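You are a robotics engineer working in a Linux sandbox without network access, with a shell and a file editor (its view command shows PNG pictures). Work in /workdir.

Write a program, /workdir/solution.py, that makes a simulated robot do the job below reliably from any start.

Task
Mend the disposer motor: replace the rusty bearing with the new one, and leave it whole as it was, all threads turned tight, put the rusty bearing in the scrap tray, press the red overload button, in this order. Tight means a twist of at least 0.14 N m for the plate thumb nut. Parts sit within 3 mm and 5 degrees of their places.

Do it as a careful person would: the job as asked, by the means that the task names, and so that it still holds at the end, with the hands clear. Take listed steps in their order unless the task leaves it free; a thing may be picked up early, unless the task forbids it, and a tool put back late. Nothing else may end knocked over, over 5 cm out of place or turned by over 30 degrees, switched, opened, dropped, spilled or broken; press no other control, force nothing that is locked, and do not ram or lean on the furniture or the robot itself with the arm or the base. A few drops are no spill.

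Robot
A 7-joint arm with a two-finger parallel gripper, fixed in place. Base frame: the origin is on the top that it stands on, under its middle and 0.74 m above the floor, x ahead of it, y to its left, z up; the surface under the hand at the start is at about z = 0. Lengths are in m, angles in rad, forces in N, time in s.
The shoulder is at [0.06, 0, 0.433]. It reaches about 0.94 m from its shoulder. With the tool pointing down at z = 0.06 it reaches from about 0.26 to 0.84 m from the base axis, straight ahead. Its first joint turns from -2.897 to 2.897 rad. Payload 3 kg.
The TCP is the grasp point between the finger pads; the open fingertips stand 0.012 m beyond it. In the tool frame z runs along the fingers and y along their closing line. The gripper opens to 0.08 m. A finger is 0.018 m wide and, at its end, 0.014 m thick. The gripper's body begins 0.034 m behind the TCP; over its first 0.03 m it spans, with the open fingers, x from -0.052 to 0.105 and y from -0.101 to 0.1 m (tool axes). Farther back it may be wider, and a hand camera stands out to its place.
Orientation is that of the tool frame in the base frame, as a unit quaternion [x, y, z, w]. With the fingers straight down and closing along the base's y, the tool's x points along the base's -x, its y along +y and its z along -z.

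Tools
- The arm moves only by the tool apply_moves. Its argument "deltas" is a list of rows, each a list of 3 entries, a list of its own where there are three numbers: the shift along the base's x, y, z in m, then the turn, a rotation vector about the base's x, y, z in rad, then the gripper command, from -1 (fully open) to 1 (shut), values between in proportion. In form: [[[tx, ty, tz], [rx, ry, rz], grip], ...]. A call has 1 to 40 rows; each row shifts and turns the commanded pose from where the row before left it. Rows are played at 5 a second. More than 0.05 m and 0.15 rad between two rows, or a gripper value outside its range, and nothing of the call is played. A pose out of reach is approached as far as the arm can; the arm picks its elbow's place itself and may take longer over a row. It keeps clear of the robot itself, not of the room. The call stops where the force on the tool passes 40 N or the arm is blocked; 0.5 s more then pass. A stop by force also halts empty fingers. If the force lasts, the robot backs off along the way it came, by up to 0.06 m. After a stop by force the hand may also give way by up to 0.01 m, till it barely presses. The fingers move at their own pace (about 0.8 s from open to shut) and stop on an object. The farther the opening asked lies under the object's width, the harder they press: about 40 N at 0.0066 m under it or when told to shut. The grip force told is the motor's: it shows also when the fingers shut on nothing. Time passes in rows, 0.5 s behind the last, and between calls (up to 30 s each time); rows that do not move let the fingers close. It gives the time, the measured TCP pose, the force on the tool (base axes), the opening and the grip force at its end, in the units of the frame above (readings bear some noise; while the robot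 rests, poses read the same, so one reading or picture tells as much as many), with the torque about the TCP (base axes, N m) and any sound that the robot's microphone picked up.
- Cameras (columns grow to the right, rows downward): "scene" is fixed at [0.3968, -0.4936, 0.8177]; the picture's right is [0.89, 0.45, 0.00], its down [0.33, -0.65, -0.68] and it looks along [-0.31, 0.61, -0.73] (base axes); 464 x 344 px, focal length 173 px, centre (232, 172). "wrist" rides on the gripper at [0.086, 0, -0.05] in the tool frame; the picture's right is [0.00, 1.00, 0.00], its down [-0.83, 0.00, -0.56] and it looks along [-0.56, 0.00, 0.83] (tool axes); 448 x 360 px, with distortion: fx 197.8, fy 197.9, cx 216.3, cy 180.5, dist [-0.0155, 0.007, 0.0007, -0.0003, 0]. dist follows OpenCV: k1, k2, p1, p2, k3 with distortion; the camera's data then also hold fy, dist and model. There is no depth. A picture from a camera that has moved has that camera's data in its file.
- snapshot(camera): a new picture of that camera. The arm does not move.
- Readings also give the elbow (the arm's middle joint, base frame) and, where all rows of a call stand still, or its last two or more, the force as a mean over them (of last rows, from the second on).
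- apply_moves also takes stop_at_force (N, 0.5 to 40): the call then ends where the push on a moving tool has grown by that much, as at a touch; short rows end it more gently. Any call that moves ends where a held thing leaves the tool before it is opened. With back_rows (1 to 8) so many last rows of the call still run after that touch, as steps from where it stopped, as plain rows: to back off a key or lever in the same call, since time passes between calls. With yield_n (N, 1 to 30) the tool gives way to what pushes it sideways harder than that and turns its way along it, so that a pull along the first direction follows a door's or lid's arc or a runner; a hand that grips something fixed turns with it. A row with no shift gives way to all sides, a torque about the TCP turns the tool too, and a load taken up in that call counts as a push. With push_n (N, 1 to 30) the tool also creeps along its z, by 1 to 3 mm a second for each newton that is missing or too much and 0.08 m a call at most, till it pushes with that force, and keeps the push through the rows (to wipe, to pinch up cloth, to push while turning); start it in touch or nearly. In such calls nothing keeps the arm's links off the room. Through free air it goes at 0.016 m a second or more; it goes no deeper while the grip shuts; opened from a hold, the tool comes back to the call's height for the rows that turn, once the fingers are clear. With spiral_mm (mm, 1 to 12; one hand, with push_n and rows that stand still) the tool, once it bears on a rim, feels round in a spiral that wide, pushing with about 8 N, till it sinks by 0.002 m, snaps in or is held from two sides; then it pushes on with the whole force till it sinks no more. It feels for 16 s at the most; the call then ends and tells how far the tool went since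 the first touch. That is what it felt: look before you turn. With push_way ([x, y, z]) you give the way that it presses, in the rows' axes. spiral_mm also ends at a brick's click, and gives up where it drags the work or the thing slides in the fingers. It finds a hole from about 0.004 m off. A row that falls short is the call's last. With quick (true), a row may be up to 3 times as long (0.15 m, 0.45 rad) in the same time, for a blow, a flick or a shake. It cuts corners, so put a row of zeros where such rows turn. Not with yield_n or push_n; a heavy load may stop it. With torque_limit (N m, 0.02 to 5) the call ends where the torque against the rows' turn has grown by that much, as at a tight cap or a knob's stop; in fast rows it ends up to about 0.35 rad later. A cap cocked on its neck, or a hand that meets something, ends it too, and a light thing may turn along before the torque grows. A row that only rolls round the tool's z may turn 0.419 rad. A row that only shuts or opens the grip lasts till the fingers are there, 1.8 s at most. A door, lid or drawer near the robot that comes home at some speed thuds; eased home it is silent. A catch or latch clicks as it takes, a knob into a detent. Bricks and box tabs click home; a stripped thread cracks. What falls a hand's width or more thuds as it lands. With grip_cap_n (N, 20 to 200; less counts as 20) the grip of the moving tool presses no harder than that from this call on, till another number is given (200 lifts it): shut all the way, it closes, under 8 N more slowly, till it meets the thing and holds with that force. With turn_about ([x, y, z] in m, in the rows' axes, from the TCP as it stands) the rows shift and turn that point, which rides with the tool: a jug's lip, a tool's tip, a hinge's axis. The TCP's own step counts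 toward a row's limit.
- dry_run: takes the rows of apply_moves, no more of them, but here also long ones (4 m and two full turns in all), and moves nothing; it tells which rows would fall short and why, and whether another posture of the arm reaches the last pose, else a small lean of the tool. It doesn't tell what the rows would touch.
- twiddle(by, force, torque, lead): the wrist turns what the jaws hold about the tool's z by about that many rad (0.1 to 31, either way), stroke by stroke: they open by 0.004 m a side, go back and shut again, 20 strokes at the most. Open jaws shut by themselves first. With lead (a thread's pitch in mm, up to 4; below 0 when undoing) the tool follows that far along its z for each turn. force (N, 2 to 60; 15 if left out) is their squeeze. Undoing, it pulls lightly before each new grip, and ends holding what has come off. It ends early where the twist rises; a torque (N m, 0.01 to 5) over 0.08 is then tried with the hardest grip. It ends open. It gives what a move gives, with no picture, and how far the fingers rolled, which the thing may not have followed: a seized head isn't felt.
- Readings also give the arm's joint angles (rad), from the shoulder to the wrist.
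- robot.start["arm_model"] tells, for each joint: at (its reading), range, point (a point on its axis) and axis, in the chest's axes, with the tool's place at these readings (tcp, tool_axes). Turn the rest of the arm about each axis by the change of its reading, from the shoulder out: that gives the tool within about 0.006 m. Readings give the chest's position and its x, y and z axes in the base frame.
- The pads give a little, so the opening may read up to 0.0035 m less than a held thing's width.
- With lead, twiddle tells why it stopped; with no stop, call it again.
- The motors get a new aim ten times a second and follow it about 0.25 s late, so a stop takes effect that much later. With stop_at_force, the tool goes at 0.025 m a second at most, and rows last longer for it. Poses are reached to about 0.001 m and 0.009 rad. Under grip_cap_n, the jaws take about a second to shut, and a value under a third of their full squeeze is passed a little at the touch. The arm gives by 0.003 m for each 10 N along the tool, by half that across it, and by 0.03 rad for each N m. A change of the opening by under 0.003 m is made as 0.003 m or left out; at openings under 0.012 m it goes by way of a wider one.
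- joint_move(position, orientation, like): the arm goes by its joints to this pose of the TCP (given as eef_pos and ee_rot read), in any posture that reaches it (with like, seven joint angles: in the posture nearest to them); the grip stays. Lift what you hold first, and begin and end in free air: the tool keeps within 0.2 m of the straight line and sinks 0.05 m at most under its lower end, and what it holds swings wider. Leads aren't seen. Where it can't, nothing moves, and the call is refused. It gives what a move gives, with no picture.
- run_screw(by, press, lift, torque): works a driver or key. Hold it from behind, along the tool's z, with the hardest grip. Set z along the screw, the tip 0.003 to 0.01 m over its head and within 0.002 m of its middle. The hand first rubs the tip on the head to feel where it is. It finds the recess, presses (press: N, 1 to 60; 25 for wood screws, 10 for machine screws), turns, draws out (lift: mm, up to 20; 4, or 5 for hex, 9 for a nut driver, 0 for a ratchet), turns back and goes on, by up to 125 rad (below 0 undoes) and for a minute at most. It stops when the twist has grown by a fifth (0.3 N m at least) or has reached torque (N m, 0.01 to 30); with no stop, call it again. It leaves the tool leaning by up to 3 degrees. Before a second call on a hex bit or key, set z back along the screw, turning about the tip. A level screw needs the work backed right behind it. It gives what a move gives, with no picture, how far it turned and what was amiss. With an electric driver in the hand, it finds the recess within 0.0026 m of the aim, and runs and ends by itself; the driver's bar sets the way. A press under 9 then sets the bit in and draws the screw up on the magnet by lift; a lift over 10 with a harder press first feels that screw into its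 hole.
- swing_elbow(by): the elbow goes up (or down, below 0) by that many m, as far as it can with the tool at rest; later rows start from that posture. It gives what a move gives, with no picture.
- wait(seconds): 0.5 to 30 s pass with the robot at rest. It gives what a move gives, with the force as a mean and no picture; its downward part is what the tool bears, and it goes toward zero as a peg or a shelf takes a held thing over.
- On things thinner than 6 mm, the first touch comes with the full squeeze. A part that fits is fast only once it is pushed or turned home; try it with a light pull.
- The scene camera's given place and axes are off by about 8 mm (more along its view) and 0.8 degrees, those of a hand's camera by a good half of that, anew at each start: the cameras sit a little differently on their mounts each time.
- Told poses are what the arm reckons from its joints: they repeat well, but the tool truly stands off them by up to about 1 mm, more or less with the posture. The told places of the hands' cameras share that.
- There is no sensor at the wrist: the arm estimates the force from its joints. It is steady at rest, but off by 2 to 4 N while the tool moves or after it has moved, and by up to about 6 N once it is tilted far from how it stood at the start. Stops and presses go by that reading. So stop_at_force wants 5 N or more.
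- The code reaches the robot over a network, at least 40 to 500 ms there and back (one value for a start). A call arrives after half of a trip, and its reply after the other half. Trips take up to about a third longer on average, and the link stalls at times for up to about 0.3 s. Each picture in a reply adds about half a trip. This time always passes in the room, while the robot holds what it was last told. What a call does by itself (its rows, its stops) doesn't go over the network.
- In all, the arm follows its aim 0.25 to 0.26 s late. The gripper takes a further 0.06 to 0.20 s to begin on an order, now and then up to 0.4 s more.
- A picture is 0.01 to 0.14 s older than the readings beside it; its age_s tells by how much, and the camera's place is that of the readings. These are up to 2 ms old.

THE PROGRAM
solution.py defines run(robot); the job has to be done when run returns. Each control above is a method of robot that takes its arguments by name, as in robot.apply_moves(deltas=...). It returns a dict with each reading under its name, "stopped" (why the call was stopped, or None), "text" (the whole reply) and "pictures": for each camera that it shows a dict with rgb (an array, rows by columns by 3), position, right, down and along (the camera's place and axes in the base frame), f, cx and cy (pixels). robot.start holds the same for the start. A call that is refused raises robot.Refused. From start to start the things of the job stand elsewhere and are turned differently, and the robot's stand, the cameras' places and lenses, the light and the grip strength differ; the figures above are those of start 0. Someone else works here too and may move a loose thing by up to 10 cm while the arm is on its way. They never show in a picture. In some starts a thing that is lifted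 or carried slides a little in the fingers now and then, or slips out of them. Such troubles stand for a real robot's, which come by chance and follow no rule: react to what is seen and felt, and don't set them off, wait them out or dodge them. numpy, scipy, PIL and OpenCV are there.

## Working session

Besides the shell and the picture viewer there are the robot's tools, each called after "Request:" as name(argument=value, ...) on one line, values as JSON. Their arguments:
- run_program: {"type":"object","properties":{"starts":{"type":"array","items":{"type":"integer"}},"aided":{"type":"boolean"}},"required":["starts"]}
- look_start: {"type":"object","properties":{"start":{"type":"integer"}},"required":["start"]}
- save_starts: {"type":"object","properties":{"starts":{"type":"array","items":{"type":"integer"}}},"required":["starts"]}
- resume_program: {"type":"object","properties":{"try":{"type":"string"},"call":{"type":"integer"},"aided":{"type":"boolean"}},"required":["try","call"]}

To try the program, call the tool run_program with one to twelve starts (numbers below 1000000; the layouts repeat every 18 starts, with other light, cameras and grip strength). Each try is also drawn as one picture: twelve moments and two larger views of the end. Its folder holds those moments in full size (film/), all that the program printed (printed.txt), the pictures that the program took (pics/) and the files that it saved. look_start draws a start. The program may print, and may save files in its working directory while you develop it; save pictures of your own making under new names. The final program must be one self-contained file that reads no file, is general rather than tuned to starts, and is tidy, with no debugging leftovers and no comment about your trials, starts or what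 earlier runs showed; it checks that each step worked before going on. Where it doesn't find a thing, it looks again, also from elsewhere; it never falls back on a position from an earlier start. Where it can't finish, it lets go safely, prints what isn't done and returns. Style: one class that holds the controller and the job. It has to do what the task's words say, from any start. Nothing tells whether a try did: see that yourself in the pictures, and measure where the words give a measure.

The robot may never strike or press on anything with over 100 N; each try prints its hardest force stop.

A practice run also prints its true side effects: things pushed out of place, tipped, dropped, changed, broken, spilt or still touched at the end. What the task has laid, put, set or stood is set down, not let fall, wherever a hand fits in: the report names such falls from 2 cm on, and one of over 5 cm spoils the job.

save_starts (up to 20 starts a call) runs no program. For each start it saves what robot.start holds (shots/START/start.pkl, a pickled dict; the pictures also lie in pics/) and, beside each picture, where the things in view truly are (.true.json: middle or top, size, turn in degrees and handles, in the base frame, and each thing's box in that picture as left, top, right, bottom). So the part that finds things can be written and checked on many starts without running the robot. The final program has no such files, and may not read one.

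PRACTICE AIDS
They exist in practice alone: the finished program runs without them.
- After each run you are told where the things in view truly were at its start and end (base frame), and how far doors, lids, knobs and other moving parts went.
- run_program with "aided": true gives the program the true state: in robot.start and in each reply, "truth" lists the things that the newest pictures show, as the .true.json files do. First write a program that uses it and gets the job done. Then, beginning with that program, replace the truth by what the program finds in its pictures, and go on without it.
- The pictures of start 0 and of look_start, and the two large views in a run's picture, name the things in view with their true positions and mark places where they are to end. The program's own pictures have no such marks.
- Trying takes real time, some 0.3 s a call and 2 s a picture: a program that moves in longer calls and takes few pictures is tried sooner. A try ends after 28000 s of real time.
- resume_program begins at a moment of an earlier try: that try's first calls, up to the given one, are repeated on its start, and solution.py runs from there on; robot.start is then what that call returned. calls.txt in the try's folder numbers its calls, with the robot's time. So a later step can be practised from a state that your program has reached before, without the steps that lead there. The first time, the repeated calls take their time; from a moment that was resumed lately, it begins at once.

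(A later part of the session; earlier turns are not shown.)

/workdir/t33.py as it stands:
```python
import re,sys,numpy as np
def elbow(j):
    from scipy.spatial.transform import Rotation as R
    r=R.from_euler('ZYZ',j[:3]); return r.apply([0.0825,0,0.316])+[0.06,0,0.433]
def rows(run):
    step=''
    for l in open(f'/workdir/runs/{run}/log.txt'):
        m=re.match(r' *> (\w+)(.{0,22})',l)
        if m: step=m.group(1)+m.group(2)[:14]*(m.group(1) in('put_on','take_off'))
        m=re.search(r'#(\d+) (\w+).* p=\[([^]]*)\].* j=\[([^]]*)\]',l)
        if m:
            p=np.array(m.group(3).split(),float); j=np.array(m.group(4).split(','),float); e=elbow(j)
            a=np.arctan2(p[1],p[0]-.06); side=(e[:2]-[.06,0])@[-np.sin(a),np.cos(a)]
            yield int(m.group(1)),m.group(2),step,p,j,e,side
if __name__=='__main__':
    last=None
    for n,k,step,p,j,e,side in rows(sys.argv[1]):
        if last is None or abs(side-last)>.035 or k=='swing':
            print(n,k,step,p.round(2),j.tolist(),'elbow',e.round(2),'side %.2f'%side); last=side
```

```bash
cd /workdir && python3 - <<'E'
import sys,re,cv2,glob
sys.path.insert(0,'/workdir')
from t33 import *
for run in ('027_start14','028_start1'):
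    ns=[int(m) for m in re.findall(r'#(\d+) [^\n]*leant',open(f'runs/{run}/log.txt').read())]
    for n,k,step,p,j,e,side in rows(run):
        if n in ns: print(run,n,step,p.round(2),j.tolist(),e.round(2),round(side,2))
print(re.findall(r'#\d+ [^\n]*(the \w+ leant[^\n]{0,60})',open('runs/027_start14/log.txt').read()))
print(sorted(glob.glob('runs/028_start1/film/*'))[:14])
ims=[cv2.imread(f'shots/{s}/pics/000_scene.png') for s in (1,8)]
cv2.imwrite('/tmp/v.png',np.hstack(ims))
E
```

```text
027_start14 471 lay_flat [ 0.46 -0.06  0.02] [-2.4, -0.9, 2.5, 2.3, 0.7, 0.5, -1.1] [0.31 0.16 0.58] 0.19
027_start14 472 lay_flat [ 0.46 -0.06  0.02] [-2.4, -0.9, 2.5, 2.3, 0.7, 0.5, -1.1] [0.31 0.16 0.58] 0.19
028_start1 390 search [0.38 0.21 0.25] [-1.2, -0.7, 1.8, 2.3, 0.6, 1.4, -0.5] [0.06 0.23 0.66] 0.2
028_start1 392 search [0.44 0.24 0.25] [-1.5, -0.7, 2.0, 2.1, 0.5, 1.4, -0.4] [0.12 0.23 0.65] 0.17
['the forearm leant on something, up to 12 N stopped in row 11: the arm was blo', 'the forearm leant on something, up to 7 N']
['runs/028_start1/film/00_0s.png', 'runs/028_start1/film/01_51s.png', 'runs/028_start1/film/02_103s.png', 'runs/028_start1/film/03_183s.png', 'runs/028_start1/film/04_285s.png', 'runs/028_start1/film/05_444s.png', 'runs/028_start1/film/06_652s.png', 'runs/028_start1/film/07_806s.png', 'runs/028_start1/film/08_1002s.png', 'runs/028_start1/film/09_1314s.png', 'runs/028_start1/film/10_1630s.png', 'runs/028_start1/film/11_1949s.png']
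```

View /tmp/v.png

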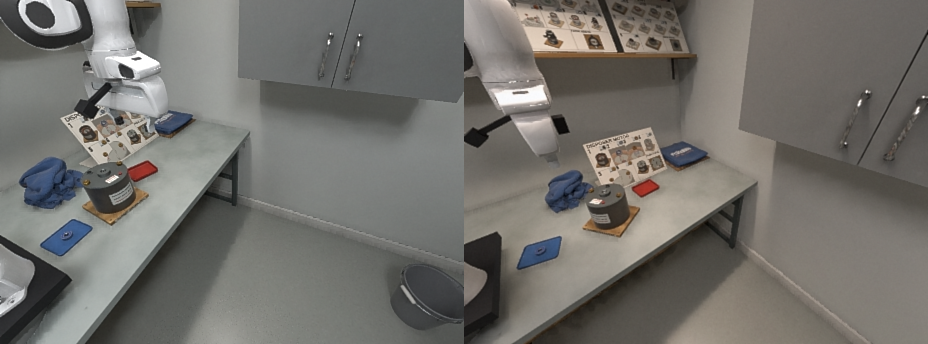

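View /workdir/runs/028_start1/film/07_806s.png

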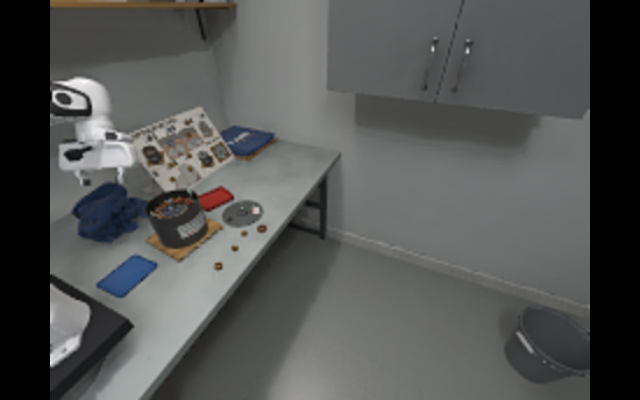

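```bash
cd /workdir && cat src/00_head.py src/10_motion.py
```

```text
"""Mends the disposer motor: swaps its bearing, closes it, scraps the old bearing, resets it."""

import cv2
import numpy as np
from scipy.optimize import least_squares
from scipy.spatial.transform import Rotation

# Hue, its spread (degrees), and the least and the most saturation.
COLOURS = {
    "red": (0, 10, 0.45, 1),
    "rust": (18, 12, 0.35, 0.58),
    "bronze": (36, 10, 0.42, 1),
    "brass": (44, 10, 0.42, 1),
    "blue": (218, 20, 0.3, 1),
    "steel": (0, 180, 0, 0.2),
}
EDGE_NOISE = 1.0
SURE, MISS_TRUST = 0.5, 0.8

# Shapes, in metres from the middle of their underside. Circles are (x, y, z, radius), boxes are
# level rectangles (x0, x1, y0, y1, z), solids are upright cylinders (x, y, low, high, radius) that
# hide what lies behind them, and spots are coloured rings (x, y, z, radius, colour).
BEARING = {
    "circles": [(0, 0, 0.011, 0.0175), (0, 0, 0.011, 0.015), (0, 0, 0.011, 0.0105),
                (0, 0, 0.011, 0.008), (0, 0, 0, 0.0175)],
    "solids": [(0, 0, 0, 0.0107, 0.0172)],
    "width": 0.035, "height": 0.011, "grasp": 0.0138,
}
NUT = {
    "circles": [(0, 0, 0.0118, 0.0102), (0, 0, 0.0113, 0.0033), (0, 0, 0.0018, 0.0105)],
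    "solids": [(0, 0, 0.002, 0.0104, 0.0103)],
    "spots": [(0, 0, 0.0118, 0.008, "brass")],
    "width": 0.0213, "height": 0.012, "grasp": 0.0142,
}
PARTS = {
    "near nut": NUT,
    "far nut": NUT,
    "collar": {
        "circles": [(0, 0, 0.012, 0.0129), (0, 0, 0.012, 0.0079), (0, 0, 0.0004, 0.0129)],
        "solids": [(0, 0, 0, 0.0117, 0.0127)],
        "spots": [(0, 0, 0.012, 0.0105, "bronze")],
        "width": 0.026, "height": 0.012, "grasp": 0.014,
    },
    "rusty bearing": dict(BEARING, spots=[(0, 0, 0.011, 0.0162, "rust")],
                          circles=[(0, 0, 0.011, 0.0175), (0, 0, 0.011, 0.008), (0, 0, 0, 0.0175)]),
    "new bearing": dict(BEARING, spots=[(0, 0, 0.011, 0.0128, "blue")]),
    "plate": {
        "circles": [(0, 0, 0.004, 0.081), (0, 0, 0.019, 0.023), (0, 0, 0.019, 0.0111),
                    (0, 0, 0.004, 0.023), (0.03, -0.052, 0.004, 0.007), (-0.026, 0.052, 0.0094, 0.0082)],
        "boxes": [(-0.026, 0.014, -0.064, -0.04, 0.0043)],
        "solids": [(0, 0, 0.004, 0.0185, 0.0225)],
        "spots": [(0.0065, -0.0465, 0.0043, 0.001, "red"), (0, 0, 0.004, 0.045, "steel")],
        "width": 0.0448, "height": 0.019, "grasp": 0.0175, "keyed": True,
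    },
}
BUTTON = np.array([0.03, -0.052, 0.159])
BUTTON_TRAVEL = 0.004
HOUSING = {
    "circles": [],
    "boxes": [(-0.095, 0.095, -0.09, 0.09, 0.017)],
    "solids": [(0, 0, 0.017, 0.149, 0.0805), (0.03, -0.052, 0.15, 0.1585, 0.005)],
    "spots": [(*BUTTON, 0.002, "red")],
    "keyed": True,
}
OPEN_TOP = [(0, 0, 0.15, 0.081), (0, 0, 0.15, 0.077), (0, 0, 0.166, 0.0065), (*BUTTON, 0.005)]
STUD, POST_TOP = 0.069, 0.166
# The open motor's top as rings (x, y, inner radius, outer radius, height).
RELIEF = [(0, 0, -1, 0.081, 0.112), (0, 0, -1, 0.011, 0.126), (0, 0, -1, 0.007, POST_TOP),
          (0, 0, 0.043, 0.058, 0.127), (0, 0, 0.045, 0.056, 0.131), (0, 0, 0.077, 0.081, 0.15),
          (-STUD, 0, -1, 0.004, POST_TOP), (STUD, 0, -1, 0.004, POST_TOP),
          (*BUTTON[:2], -1, 0.012, 0.149), (*BUTTON[:2], -1, 0.005, BUTTON[2])]
SEATS = {
    "bearing": np.array([0, 0, 0.126]),
    "collar": np.array([0, 0, 0.137]),
    "plate": np.array([0, 0, 0.15]),
    "near stud": np.array([-STUD, 0, 0.154]),
    "far stud": np.array([STUD, 0, 0.154]),
}
MOTOR_RADIUS, MOTOR_HEIGHT, BOARD_TOP = 0.081, 0.17, 0.017
TRAY_FLOOR, SCRAP_RIM = 0.004, 0.022
THREAD_PITCH, THREAD_RUN = 0.001, 0.006
TIGHT_TORQUE = 0.18

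# The robot: its shoulder axis, its stand's plate, and boxes round the hand in the tool frame.
SHOULDER = np.array([0.06, 0.0])
STAND = np.array([[-0.2, -0.13, 0.07], [0.146, 0.213, 0.1]])
HAND = [((-0.022, -0.101, -0.07), (0.022, 0.101, -0.034)),
        ((-0.031, -0.101, -0.105), (0.031, 0.101, -0.07)),
        ((-0.052, -0.03, -0.09), (-0.03, 0.03, -0.045)),
        ((0.078, -0.013, -0.072), (0.0975, 0.013, -0.051)),
        ((0.1, -0.013, -0.072), (0.105, 0.013, -0.062)),
        ((-0.045, -0.045, -0.26), (0.045, 0.045, -0.105))]
FINGERTIP, FINGER_HALF_WIDTH, FINGER_THICKNESS, SPARE_GAP = 0.012, 0.009, 0.014, 0.014
PALM_HEIGHT = 0.045
CAMERA, CAMERA_LEAN = (0.086, 0, -0.05), 0.57
LEANS = (0.0, -0.12, 0.25, -0.25, 0.4, 0.55, -0.4, 0.7)
STEEP_LEANS = (-0.55, -0.65, 0.85, 0.97)
WRIST_TURN = (-1.5, 3.25)
STROKE = (-2.9, 1.2)
TRANSIT, NEAREST, MARGIN = 0.215, 0.315, 0.007


class MotorMender:
    """The arm's controller, its eyes and the job."""

    def __init__(self, robot):
        self.robot = robot
        self.state = robot.start
        self.gap = robot.start["finger_gap"]
        self.mount = np.zeros(6)
        self.calibrated = False
        self.motor = None
        self.fitted = {"bearing": "rusty bearing", "collar": "collar", "plate": "plate",
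                       "near stud": "near nut", "far stud": "far nut"}
        self.lying = []
        self.held = None
        self.hold = None
        self.askew = None
        self.way_up = []
        self.tray = None
        self.bench = None
        self.hand = np.vstack([
            np.stack(np.meshgrid(*[np.linspace(a, b, int((b - a) / 0.02) + 2) for a, b in zip(*box)]),
                     -1).reshape(-1, 3) for box in HAND])
        self.follow_arm()

    # ------------------------------------------------------------------ the arm
    # A stance is [x, y, z, yaw, lean]: at yaw 0 the camera is on the base's side of the fingers,
    # and a lean above 0 raises the camera's side.

    @staticmethod
    def attitude(yaw, lean):
        return Rotation.from_euler("ZY", [yaw, lean + np.pi])

    @staticmethod
    def polar(point):
        x, y = np.asarray(point)[:2] - SHOULDER
        return np.hypot(x, y), np.arctan2(y, x)

    @staticmethod
    def heading(angle):
        return np.array([np.cos(angle), np.sin(angle)])

    @property
    def tcp(self):
        return np.array(self.state["eef_pos"], float)

    @property
    def tool(self):
        return Rotation.from_quat(self.state["ee_rot"])

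    def follow_arm(self):
        """Takes the measured pose for the commanded one."""
        axes = self.tool.as_matrix()
        yaw = np.arctan2(-axes[0, 1], axes[1, 1])
        by_joint = self.polar(self.tcp)[1] - self.state["joint angles"][6]
        yaw += 2 * np.pi * np.round((by_joint - yaw) / (2 * np.pi))
        self.aim = np.r_[self.tcp, yaw, np.arctan2(axes[2, 0], -axes[2, 2])]
        self.aim_turn = self.tool

    def wrist_yaws(self, point, yaws=np.arange(0, 6.28, 0.1)):
        """Those of the yaws, give or take whole turns, that the wrist can take at the point."""
        base = self.polar(point)[1] + WRIST_TURN[0]
        turned = base + (np.asarray(yaws, float) - base) % (2 * np.pi)
        return [yaw for yaw in turned if yaw - base < WRIST_TURN[1] - WRIST_TURN[0]]

    def easy_yaw(self, point, yaws):
        """The one of the yaws, give or take whole turns, that is nearest to the middle of the wrist's range."""
        middle = self.polar(point)[1] + np.mean(WRIST_TURN)
        return middle + min((np.asarray(yaws) - middle + np.pi) % (2 * np.pi) - np.pi, key=abs)

    def grip(self):
        return float(np.clip(1 - self.gap / 0.04, -1, 1))

    def rows(self, path, step, twist=0.14):
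        rows, stance, turn = [], self.aim, self.aim_turn
        for goal in path:
            change = np.asarray(goal) - stance
            count = int(max(np.linalg.norm(change[:3]) / step, np.linalg.norm(change[3:]) / twist)) + 1
            for k in range(1, count + 1):
                following = self.attitude(*(stance + change * k / count)[3:])
                rows.append([(change[:3] / count).tolist(), (following * turn.inv()).as_rotvec().tolist(), self.grip()])
                turn = following
            stance = np.asarray(goal)
        return rows

    def reachable(self, path):
        rows = self.rows(path, 0.04)
        if len(rows) > 40:
            rows = self.rows(path, 0.12, 0.6)
        return len(rows) <= 40 and "fall short" not in self.robot.dry_run(deltas=rows)["text"]

    def play(self, rows, **options):
        """Plays rows; tells whether they all ran. Raises when the held part is lost."""
        whole = True
        for first in range(0, len(rows), 40):
            self.state = self.robot.apply_moves(deltas=rows[first:first + 40], **options)
            if self.state["stopped"] or "out of reach" in self.state["text"]:
                whole = False
                break
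        if not whole:
            self.follow_arm()
        if self.held and ("left the tool" in self.state["text"] or self.state["finger_gap"] < 0.007):
            name, self.held = self.held, None
            self.note_lying(name, np.r_[self.tcp, 0, 0, 0], lost=True)
            raise RuntimeError(f"the {name} slipped out of the fingers")
        return whole

    def still(self, count):
        return [[[0, 0, 0], [0, 0, 0], self.grip()]] * count

    def glide(self, *path, step=0.04, **options):
        """Moves through the stances; tells whether it got to the last."""
        if self.held:
            step = min(step, 0.025)
        if not self.play(self.rows(path, step, 0.1 if self.held else 0.14) + self.still(1), **options):
            return False
        self.aim = np.array(path[-1], float)
        self.aim_turn = self.attitude(*self.aim[3:])
        return True

    def go(self, *path, step=0.04):
        if not self.glide(*path, step=step):
            raise RuntimeError(f"the arm was stopped on its way: {self.state['stopped'] or 'out of reach'}")

    def at_height(self, z):
        return np.r_[self.aim[:2], z, self.aim[3:]]

    def settle(self, tolerance=0.0004):
        """Nudges the tool until its measured pose agrees with the commanded one."""
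        for _ in range(3):
            shift = self.aim[:3] - self.tcp
            turn = (self.aim_turn * self.tool.inv()).as_rotvec()
            if np.linalg.norm(shift[:2]) < tolerance and abs(shift[2]) < 0.001 and np.linalg.norm(turn) < 0.008:
                return
            self.play([[(0.8 * shift).tolist(), (0.8 * turn).tolist(), self.grip()]] + self.still(1))

    def touch(self, z, force=7, step=0.003):
        """Goes to the height unless something is in the way; tells whether it touched."""
        stance = self.at_height(z)
        touched = not self.glide(stance, step=step, stop_at_force=force)
        if touched:
            self.aim[3:] = stance[3:]
        return touched

    def roll(self, joint):
        """Rolls the hand about its own axis until the last joint reads this much; returns the turn."""
        change = self.state["joint angles"][6] - joint
        count = int(abs(change) / 0.35) + 1
        turn = self.aim_turn.apply([0, 0, -change / count])
        if not self.play([[[0, 0, 0], turn.tolist(), self.grip()]] * count + self.still(1)):
            raise RuntimeError("the wrist was stopped in a turn")
        self.aim[3] += change
        self.aim_turn = Rotation.from_rotvec(count * turn) * self.aim_turn
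        return abs(change)

    def straighten(self):
        """Brings the elbow back over the arm's line if it has wandered to one side."""
        if abs(self.state["joint angles"][2]) > 0.5:
            self.state = self.robot.swing_elbow(by=0.2)
            self.follow_arm()

    def jaws(self, gap):
        if gap > 0:
            self.held = None
        self.gap = min(gap, 0.08)
        self.play(self.still(3 if gap else 4))

    def gripping(self, name):
        return -0.0035 < self.state["finger_gap"] - PARTS[name]["width"] < 0.002

    def clearance(self, stance, load=0.03):
        """The room between the hand, with a load of this radius, and the motor, the stand or the bench."""
        points = self.attitude(*stance[3:]).apply(self.hand) + stance[:3]
        inward = self.heading(self.polar(stance)[1])
        wrist = self.attitude(*stance[3:]).apply([0, 0, -0.207]) + stance[:3] - np.r_[0.088 * inward, 0]
        points = np.vstack([points, wrist, stance[:3] - (0, 0, FINGERTIP)])
        girth = np.zeros(len(points))
        girth[-2] = 0.06
        wide = np.linalg.norm(points[:, :2] - self.motor[:2], axis=1) - MOTOR_RADIUS
        wide[-1] -= MOTOR_RADIUS if self.held == "plate" else load
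        high = points[:, 2] - MOTOR_HEIGHT
        to_motor = np.hypot(np.maximum(wide, 0), np.maximum(high, 0)) - girth
        to_stand = np.linalg.norm(np.maximum(np.maximum(STAND[0] - points, points - STAND[1]), 0), axis=1) - girth
        return min(to_motor.min(), to_stand.min() + 0.9 * MARGIN, points[:-1, 2].min() - 0.003)

    def clear_path(self, path, room):
        for start, end in zip(path, path[1:]):
            count = int(max(np.linalg.norm((end - start)[:3]) / 0.015, np.abs(end - start)[3:].max() / 0.15)) + 2
            if any(self.clearance(s) < room for s in np.linspace(start, end, count)):
                return False
        return True

    def route(self, stance):
        """The way to a stance: straight where that is clear, else over the motor and round the base."""
        stance = np.asarray(stance, float)
        line = np.linspace(self.aim, stance, 12)
        radii = [self.polar(s)[0] for s in line]
        if min(radii) >= min(NEAREST, radii[0], radii[-1]) - 0.003 and self.clear_path([self.aim, stance], 0.025):
            return [stance]
        (r0, a0), (r1, a1) = self.polar(self.aim), self.polar(stance)
        line[:, 2] = np.linspace(max(self.aim[2], TRANSIT), max(stance[2], TRANSIT), len(line))
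        for s, r, a in zip(line, np.linspace(r0, r1, len(line)), np.linspace(a0, a1, len(line))):
            s[:2] = SHOULDER + r * self.heading(a)
            s[2] = max(s[2], TRANSIT - 0.02 - self.attitude(*s[3:]).apply(self.hand)[:, 2].min())
        return [*line[[0, 3, 6, 9, 11]], stance]

    def travel(self, stance):
        self.go(*self.route(stance))

    def go_down(self, stances, hover, **options):
        """Goes to just short of the first of the stances that the arm can get to; returns that stance."""
        for stance in stances:
            radius, angle = self.polar(stance)
            near = stance + (0, 0, hover, 0, 0)
            detours = ((0.16, 0), (0.12, 0), (0.12, -0.5), (0.12, 0.5)) * int(radius < NEAREST)
            for height, swing in ((TRANSIT, 0), *detours):
                entry = SHOULDER + max(radius, NEAREST) * self.heading(angle + swing)
                way = [np.r_[entry, max(TRANSIT, near[2]), near[3:]],
                       np.r_[near[:2], max(height, near[2]), near[3:]], near]
                if self.clear_path([*way, stance], MARGIN) and self.reachable([*self.route(way[0]), *way, stance]):
                    self.travel(way[0])
                    self.way_up = way[::-1]
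                    if self.reachable([*way[1:], stance]) and self.glide(*way[1:], **options):
                        return stance
                    self.rise()
        raise RuntimeError("the hand finds no way down to the place")

    def rise(self):
        """Goes up to the height of travel: the way the hand came, else straight up, else away from the base."""
        way = [stance for stance in self.way_up if stance[2] > self.aim[2] - 0.005]
        if way:
            self.glide(self.at_height(way[0][2]), *way)
        self.way_up = []
        if self.aim[2] > TRANSIT - 0.003 or self.glide(self.at_height(TRANSIT)):
            return
        for swing in (0, -0.5, 0.5, -1, 1):
            self.straighten()
            radius, angle = self.polar(self.aim)
            stance = np.r_[SHOULDER + max(radius, NEAREST) * self.heading(angle + swing), TRANSIT, self.aim[3:]]
            if self.clear_path([self.aim, stance], 0) and self.glide(stance):
                return
        raise RuntimeError("the hand finds no way up")

    def look(self):
        view = self.develop(self.robot.snapshot(camera="wrist")["pictures"]["wrist"], self.state["finger_gap"])
        view["tool"] = self.tool.as_matrix()
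        return view

    def look_down(self, point, height=0.37):
        """A view from straight over a point, or from as near to that as the arm gets."""
        radius, angle = self.polar(point)
        place = SHOULDER + np.clip(radius + 0.045, 0.3, 0.62) * self.heading(angle)
        self.glide(*self.route([*place, height, angle, CAMERA_LEAN]))
        return self.look()
```

```bash
cd /workdir && cat src/50_job.py && cat tracer.py build.sh
```

```text
    # ------------------------------------------------------------------ the job

    def seat_yaw(self, seat):
        """The hand's yaw at a seat: square to the plate's boss, or with the fingers clear of the posts."""
        if seat == "plate":
            turns = np.array([self.aim[3] - self.held_pose()[3]] if self.held else [0, np.pi])
        elif "stud" in seat:
            turns = np.array([np.pi * (seat == "near stud"), np.pi / 2, -np.pi / 2])
        else:
            turns = np.arctan2(BUTTON[1], BUTTON[0]) + np.array([0, np.pi])
        return self.easy_yaw(self.seat(seat), self.motor[3] + turns)

    def go_over(self, seat):
        """Goes over a seat and measures the motor's place from there; returns the view."""
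        for _ in range(3):
            self.travel([*self.seat(seat)[:2], TRANSIT, self.seat_yaw(seat), 0])
            view = self.look()
            if self.held == "plate" or self.check_motor(view):
                return view
        raise RuntimeError("the motor's place could not be measured")

    def seated(self, seat, name):
        """Whether the part is seen on its seat, level and at the right height."""
        view = self.go_over(seat)
        pose = np.r_[self.seat(seat), self.motor[3], 0, 0]
        fitted, _, share = self.fit([view], PARTS[name], pose, [0.0005, 0.0005, 0.002, 0.03 * (seat == "plate"), 0, 0])
        return share > (0.25 if name == "collar" else 0.42) and np.linalg.norm(fitted[:3] - pose[:3]) < 0.002

    def doubt(self, seat):
        """After a failed grip at a seat: takes the part for lost unless it is seen there."""
        name = self.fitted[seat]
        self.jaws(PARTS[name]["width"] + SPARE_GAP)
        self.rise()
        if not self.seated(seat, name):
            del self.fitted[seat]
            self.note_lying(name, np.r_[self.seat(seat), 0, 0, 0], lost=True)
        raise RuntimeError(f"the {name} was not gripped on its seat")

    def stroke(self, seat, direction, height):
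        """Winds the open hand back, grips the nut at this height and turns it; returns the turn."""
        start, end = STROKE[::direction]
        self.jaws(NUT["width"] + 0.008)
        self.roll(start)
        self.go(self.at_height(height))
        self.jaws(0)
        if not self.gripping(self.fitted[seat]):
            self.doubt(seat)
        if direction > 0:
            self.go(self.at_height(height - THREAD_PITCH))
        return self.roll(end)

    def unscrew(self, seat):
        """Turns the nut between the fingers until a light pull lifts it; ends holding it."""
        bottom, risen = self.aim[2], 0.0
        while risen < 2 * THREAD_RUN:
            risen += self.stroke(seat, -1, bottom + min(risen, THREAD_RUN)) / (2 * np.pi) * THREAD_PITCH
            if risen > THREAD_RUN + THREAD_PITCH and not self.touch(self.aim[2] + 0.008, 8, 0.001):
                return
        raise RuntimeError("a thumb nut did not come off")

    def tighten(self, seat):
        """Runs the nut between the fingers down, until it is twice found to bear the tightening twist."""
        bottom = self.seat(seat)[2] + NUT["grasp"]
        left, proofs = THREAD_RUN, 0
        while left > -THREAD_RUN:
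            left -= self.stroke(seat, 1, bottom + max(left, THREAD_PITCH)) / (2 * np.pi) * THREAD_PITCH
            if left < 0:
                self.jaws(NUT["width"] + 0.008)
                self.roll(np.mean(STROKE) - 0.7)
                self.state = self.robot.twiddle(by=1.4, force=25, torque=TIGHT_TORQUE)
                proofs += "torque asked" in (self.state["stopped"] or "")
                place, self.gap = self.aim[:3], self.state["finger_gap"]
                self.follow_arm()
                self.go(np.r_[place, self.aim[3], 0])
                if proofs == 2:
                    return
        raise RuntimeError("a thumb nut did not get tight")

    def take_off(self, seat):
        """Takes the part off a seat and lays it aside."""
        if seat in self.fitted:
            name = self.fitted[seat]
            self.jaws(PARTS[name]["width"] + SPARE_GAP)
            self.go_over(seat)
            pose = np.r_[self.seat(seat), self.motor[3], 0, 0]
            stance = self.grasping(name, pose, self.seat_yaw(seat))
            self.go(np.r_[stance[:2], POST_TOP + FINGERTIP + 0.01, stance[3:]])
            self.settle()
            if self.touch(stance[2], 8) and self.tcp[2] > stance[2] + 0.003:
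                self.doubt(seat)
            self.settle()
            if "stud" in seat:
                self.unscrew(seat)
                pose[:3] = self.tcp - (0, 0, PARTS[name]["grasp"])
            self.jaws(0)
            if not self.gripping(name):
                self.doubt(seat)
            self.note_hold(name, pose)
            del self.fitted[seat]
            if not self.glide(self.at_height(POST_TOP + FINGERTIP + 0.012), step=0.005, stop_at_force=20):
                self.fitted[seat] = name
                self.jaws(PARTS[name]["width"] + SPARE_GAP)
                raise RuntimeError(f"the {name} sticks")
            self.go(self.at_height(TRANSIT))
        if self.held:
            self.lay_aside()

    def thread_on(self, seat):
        """Lowers the held part over its post; where it catches, tries a little aside and then feels round."""
        run, force = (THREAD_RUN, 6) if "stud" in seat else (0.0, 10)
        bottom, over = self.seat(seat)[2], self.aim
        for k, spiral in enumerate((0, 0, 0, 0, 0, 2, 4, 4), 1):
            self.touch(self.aim[2] - self.held_pose()[2] + bottom - 0.005, force)
            if self.held_pose()[2] > POST_TOP - 0.003 and not spiral:
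                aside = 0.0005 * np.sqrt(k) * self.heading(2.4 * k)
                self.go(self.at_height(over[2]), over + np.r_[aside, 0, 0, 0])
            elif self.held_pose()[2] > bottom + run + 0.003:
                self.play(self.still(3), push_n=force, spiral_mm=max(spiral, 2))
                self.follow_arm()
            if self.held_pose()[2] < bottom + run + 0.003:
                return
        raise RuntimeError(f"the {self.held} did not go down onto its seat")

    def put_on(self, seat, name):
        """Fetches a part and seats it; a nut is also turned tight."""
        if seat in self.fitted:
            self.take_off(seat)
        if self.held:
            self.lay_aside()
        if seat == "collar" and "bearing" not in self.fitted:
            self.put_on("bearing", "new bearing")
        if name == "plate":
            self.go_over(seat)
        self.pick(name)
        if abs(self.carrying(self.tcp, 0)[4]) > 0.1:
            self.lay_aside()
            self.pick(name)
        self.check_hold(self.go_over(seat))
        self.go(self.carrying(np.r_[self.seat(seat)[:2], POST_TOP + 0.008], self.seat_yaw(seat)))
        view = self.look()
        if name != "plate" and not self.check_motor(view):
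            raise RuntimeError("the motor has moved")
        self.check_hold(view)
        self.go(self.carrying(np.r_[self.seat(seat)[:2], POST_TOP + 0.005], self.seat_yaw(seat)))
        self.settle(0.0002)
        self.thread_on(seat)
        self.fitted[seat] = name
        if "stud" in seat:
            self.tighten(seat)
        self.jaws(PARTS[name]["width"] + SPARE_GAP)
        self.go(self.at_height(TRANSIT))
        if not self.seated(seat, name):
            raise RuntimeError(f"the {name} is not seen on its seat")

    def go_over_tray(self):
        """Goes over the scrap tray and measures its place, looking round for it if it is gone."""
        outward = self.heading(self.polar(self.motor)[1])
        last = self.tray["middle"] if self.tray else self.motor[:2] + 0.24 * outward
        sideways = 0.12 * outward[::-1] * (1, -1)
        for place, height in ((last, TRANSIT), (last, 0.33), (last + sideways, 0.33), (last - sideways, 0.33)):
            radius, angle = self.polar(place)
            self.travel([*SHOULDER + min(radius, 0.7) * self.heading(angle), height, angle, 0])
            tray = self.find_tray(self.look(), place, 0.3)
            if tray:
                self.tray = tray
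                return
        raise RuntimeError("the scrap tray was not found")

    def scrap(self):
        """Sets the rusty bearing down in the scrap tray."""
        if not self.held:
            self.pick("rusty bearing")
        self.go_over_tray()
        outward = self.heading(self.polar(self.tray["middle"])[1])
        self.set_down([np.r_[self.tray["middle"] + shift * outward, TRAY_FLOOR] for shift in (0, -0.02, 0.02)])
        self.go_over_tray()
        if np.linalg.norm(self.lying[-1]["pose"][:2] - self.tray["middle"]) > 0.04:
            raise RuntimeError("the rusty bearing is not in the scrap tray")

    def press_button(self):
        """Presses the overload button home with the end of one finger, until it clicks."""
        self.go_over("plate")
        self.jaws(0)
        button = self.placed(self.motor, BUTTON)
        place = button[:2] + FINGER_THICKNESS / 2 * self.heading(self.aim[3] + np.pi / 2)
        self.go(np.r_[place, button[2] + FINGERTIP + 0.004, self.aim[3:]])
        self.settle()
        self.touch(button[2] + FINGERTIP - BUTTON_TRAVEL - 0.002, 15, 0.001)
        clicked = "click" in self.state["text"]
        self.go(self.at_height(TRANSIT))
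        if not clicked:
            raise RuntimeError("the button did not click")

    def steps(self):
        yield "find the motor and the trays", self.survey
        for seat in ("near stud", "far stud", "plate", "collar", "bearing"):
            yield f"take off the {self.fitted[seat]}", lambda seat=seat: self.take_off(seat)
        for seat, name in (("bearing", "new bearing"), ("collar", "collar"), ("plate", "plate"),
                           ("near stud", "near nut"), ("far stud", "far nut")):
            yield f"fit the {name}", lambda seat=seat, name=name: self.put_on(seat, name)
        yield "put the rusty bearing in the scrap tray", self.scrap
        yield "press the overload button", self.press_button

    def attempt(self, step):
        """Does a step, starting it over after a mishap; returns the last trouble if it never works."""
        trouble = None
        for _ in range(8):
            try:
                self.recover()
                step()
                return None
            except (RuntimeError, self.robot.Refused) as error:
                trouble = error
        return trouble

    def withdraw(self):
        """Lays down whatever is still held and takes the hand away."""
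        if self.held:
            self.lay_aside()
        self.jaws(0.08)
        self.go(self.at_height(0.33))

    def mend(self):
        steps = list(self.steps())
        for done, (_, step) in enumerate(steps):
            trouble = self.attempt(step)
            if trouble:
                print(f"Stopped because {trouble}. Not done:", "; ".join(label for label, _ in steps[done:]))
                break
        else:
            print("The motor is mended, the rusty bearing is scrapped and the button is pressed.")
        self.lying = [item for item in self.lying if not item["lost"]]
        self.attempt(self.withdraw)


def run(robot):
    MotorMender(robot).mend()


# ---- development tracer
import pickle as _pk, traceback as _tb
_LOG = open("log.txt", "w"); _LOOKS = []; _DEPTH = [0]; _N = [0]; _TRUTH = [None]
def _fmt(v):
        if "lab" in v: return "view%d" % v.get("n", -1)
        if "circles" in v: return "shape"
        return "{" + ",".join(f"{k}:{_fmt(x)}" for k, x in v.items()) + "}"
    if isinstance(v, np.ndarray): return "[" + " ".join("%.4f" % x for x in v.ravel()[:9]) + "]"
    if isinstance(v, (list, tuple)): return "(" + ",".join(_fmt(x) for x in v[:6]) + ")"
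    if isinstance(v, (float, np.floating)): return "%.4g" % v
    return str(v)[:160]
def _say(*a): print(" " * _DEPTH[0] + " ".join(map(str, a)), file=_LOG, flush=True)
class _Robot:
    def __init__(s, r, m): s._r = r; s._m = m; s.start = r.start; s.Refused = r.Refused
    def __getattr__(s, name):
        def call(**k):
            r = getattr(s._r, name)(**k); _N[0] += 1
            if name == "snapshot":
                M = s._m[0]
                _LOOKS.append(dict(n=_N[0], state={a: b for a, b in M.state.items() if a not in ("pictures", "truth")}, mount=M.mount.copy(), motor=None if M.motor is None else M.motor.copy(), held=M.held, hold=M.hold, fitted=dict(M.fitted), lying=[dict(i, misses=list(i["misses"])) for i in M.lying], truth=r.get("truth")))
                tr = [(t["name"][-14:], t.get("centre"), t.get("yaw")) + ((t["tilt"],) if t.get("tilt") else ()) for t in r.get("truth") or [] if not any(w in t["name"] for w in ("leaflet", "shirt"))]
                _say(f"#{_N[0]} snap", *tr)
            elif name == "dry_run":
                _say(f"#{_N[0]} dry", r["text"][:110].replace("\n", " "))
            else:
                opt = {a: b for a, b in k.items() if a != "deltas"}
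                txt = [l for l in r["text"].split("\n") if l.strip() and not l.startswith(("chest", "elbow", "joint", "clock", "eef_pos", "ee_rot", "force:", "torque:", "finger_gap", "gripper_force", "mean force", "stops so"))]
                _say(f"#{_N[0]} {name[:5]} t={r['clock']:.0f} n={len(k.get('deltas', []))} {opt or ''} p={_fmt(np.array(r['eef_pos']))} f={np.round(r['force'], 1).tolist()} tz={r['torque'][2]:.2f} gap={r['finger_gap']} j={np.round(r['joint angles'], 1).tolist()}".replace(", ", ","), *txt)
            return r
        return call
def _wrap(name, both):
    f = getattr(MotorMender, name)
    def g(self, *a, **k):
        if both: _say(">", name, *[_fmt(x) for x in a if not hasattr(x, "__next__")])
        _DEPTH[0] += both
        try: r = f(self, *a, **k)
        except Exception as e:
            _say("!!", name, repr(e)); raise
        finally: _DEPTH[0] -= both
        if name == "look": r["n"] = _N[0]
        elif name == "fit":
            if _DEPTH[0] < 50: _say("fit", _fmt(a[0]), "d=", np.round((r[0] - a[2]) * 1000, 1).tolist(), "%.2f" % r[2])
        elif name == "check_hold": _say("< check_hold", r, np.round(self.hold[0] * 1000, 1), np.round(self.hold[1][:2, 2], 3))
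        elif r is not None: _say("<", name, _fmt(r))
        return r
    setattr(MotorMender, name, g)
_sight = MotorMender.sightings
def _quiet(self, *a, **k):
    _DEPTH[0] += 50
    try: r = _sight(self, *a, **k)
    finally: _DEPTH[0] -= 50
    _say("sightings", _fmt(a[0]), _fmt(r)); return r
MotorMender.sightings = _quiet
for _n in "survey calibrate take_off put_on close_on set_down search thread_on scrap press_button seated unscrew take_up rescue lay_flat doubt tighten".split():
    if hasattr(MotorMender, _n): _wrap(_n, 1)
for _n in "look fit check_hold go_down locate agreed_sighting".split(): _wrap(_n, 0)
def run(robot):
    box = []
    M = MotorMender(_Robot(robot, box)); box.append(M)
    try: (globals().get("experiment") or MotorMender.mend)(M)
    except Exception as e:
        _say(_tb.format_exc()); print("EXC", repr(e)[:150])
    _say("mount", _fmt(M.mount))
    _pk.dump(_LOOKS, open("looks.pkl", "wb"))
#!/bin/bash
# build.sh [dev|final] [extra file]
cd /workdir
if [ "$1" = final ]; then cat src/*.py > solution.py; else cat src/*.py tracer.py $2 > solution.py; fi
python3 -m py_compile solution.py && wc -l solution.py
```

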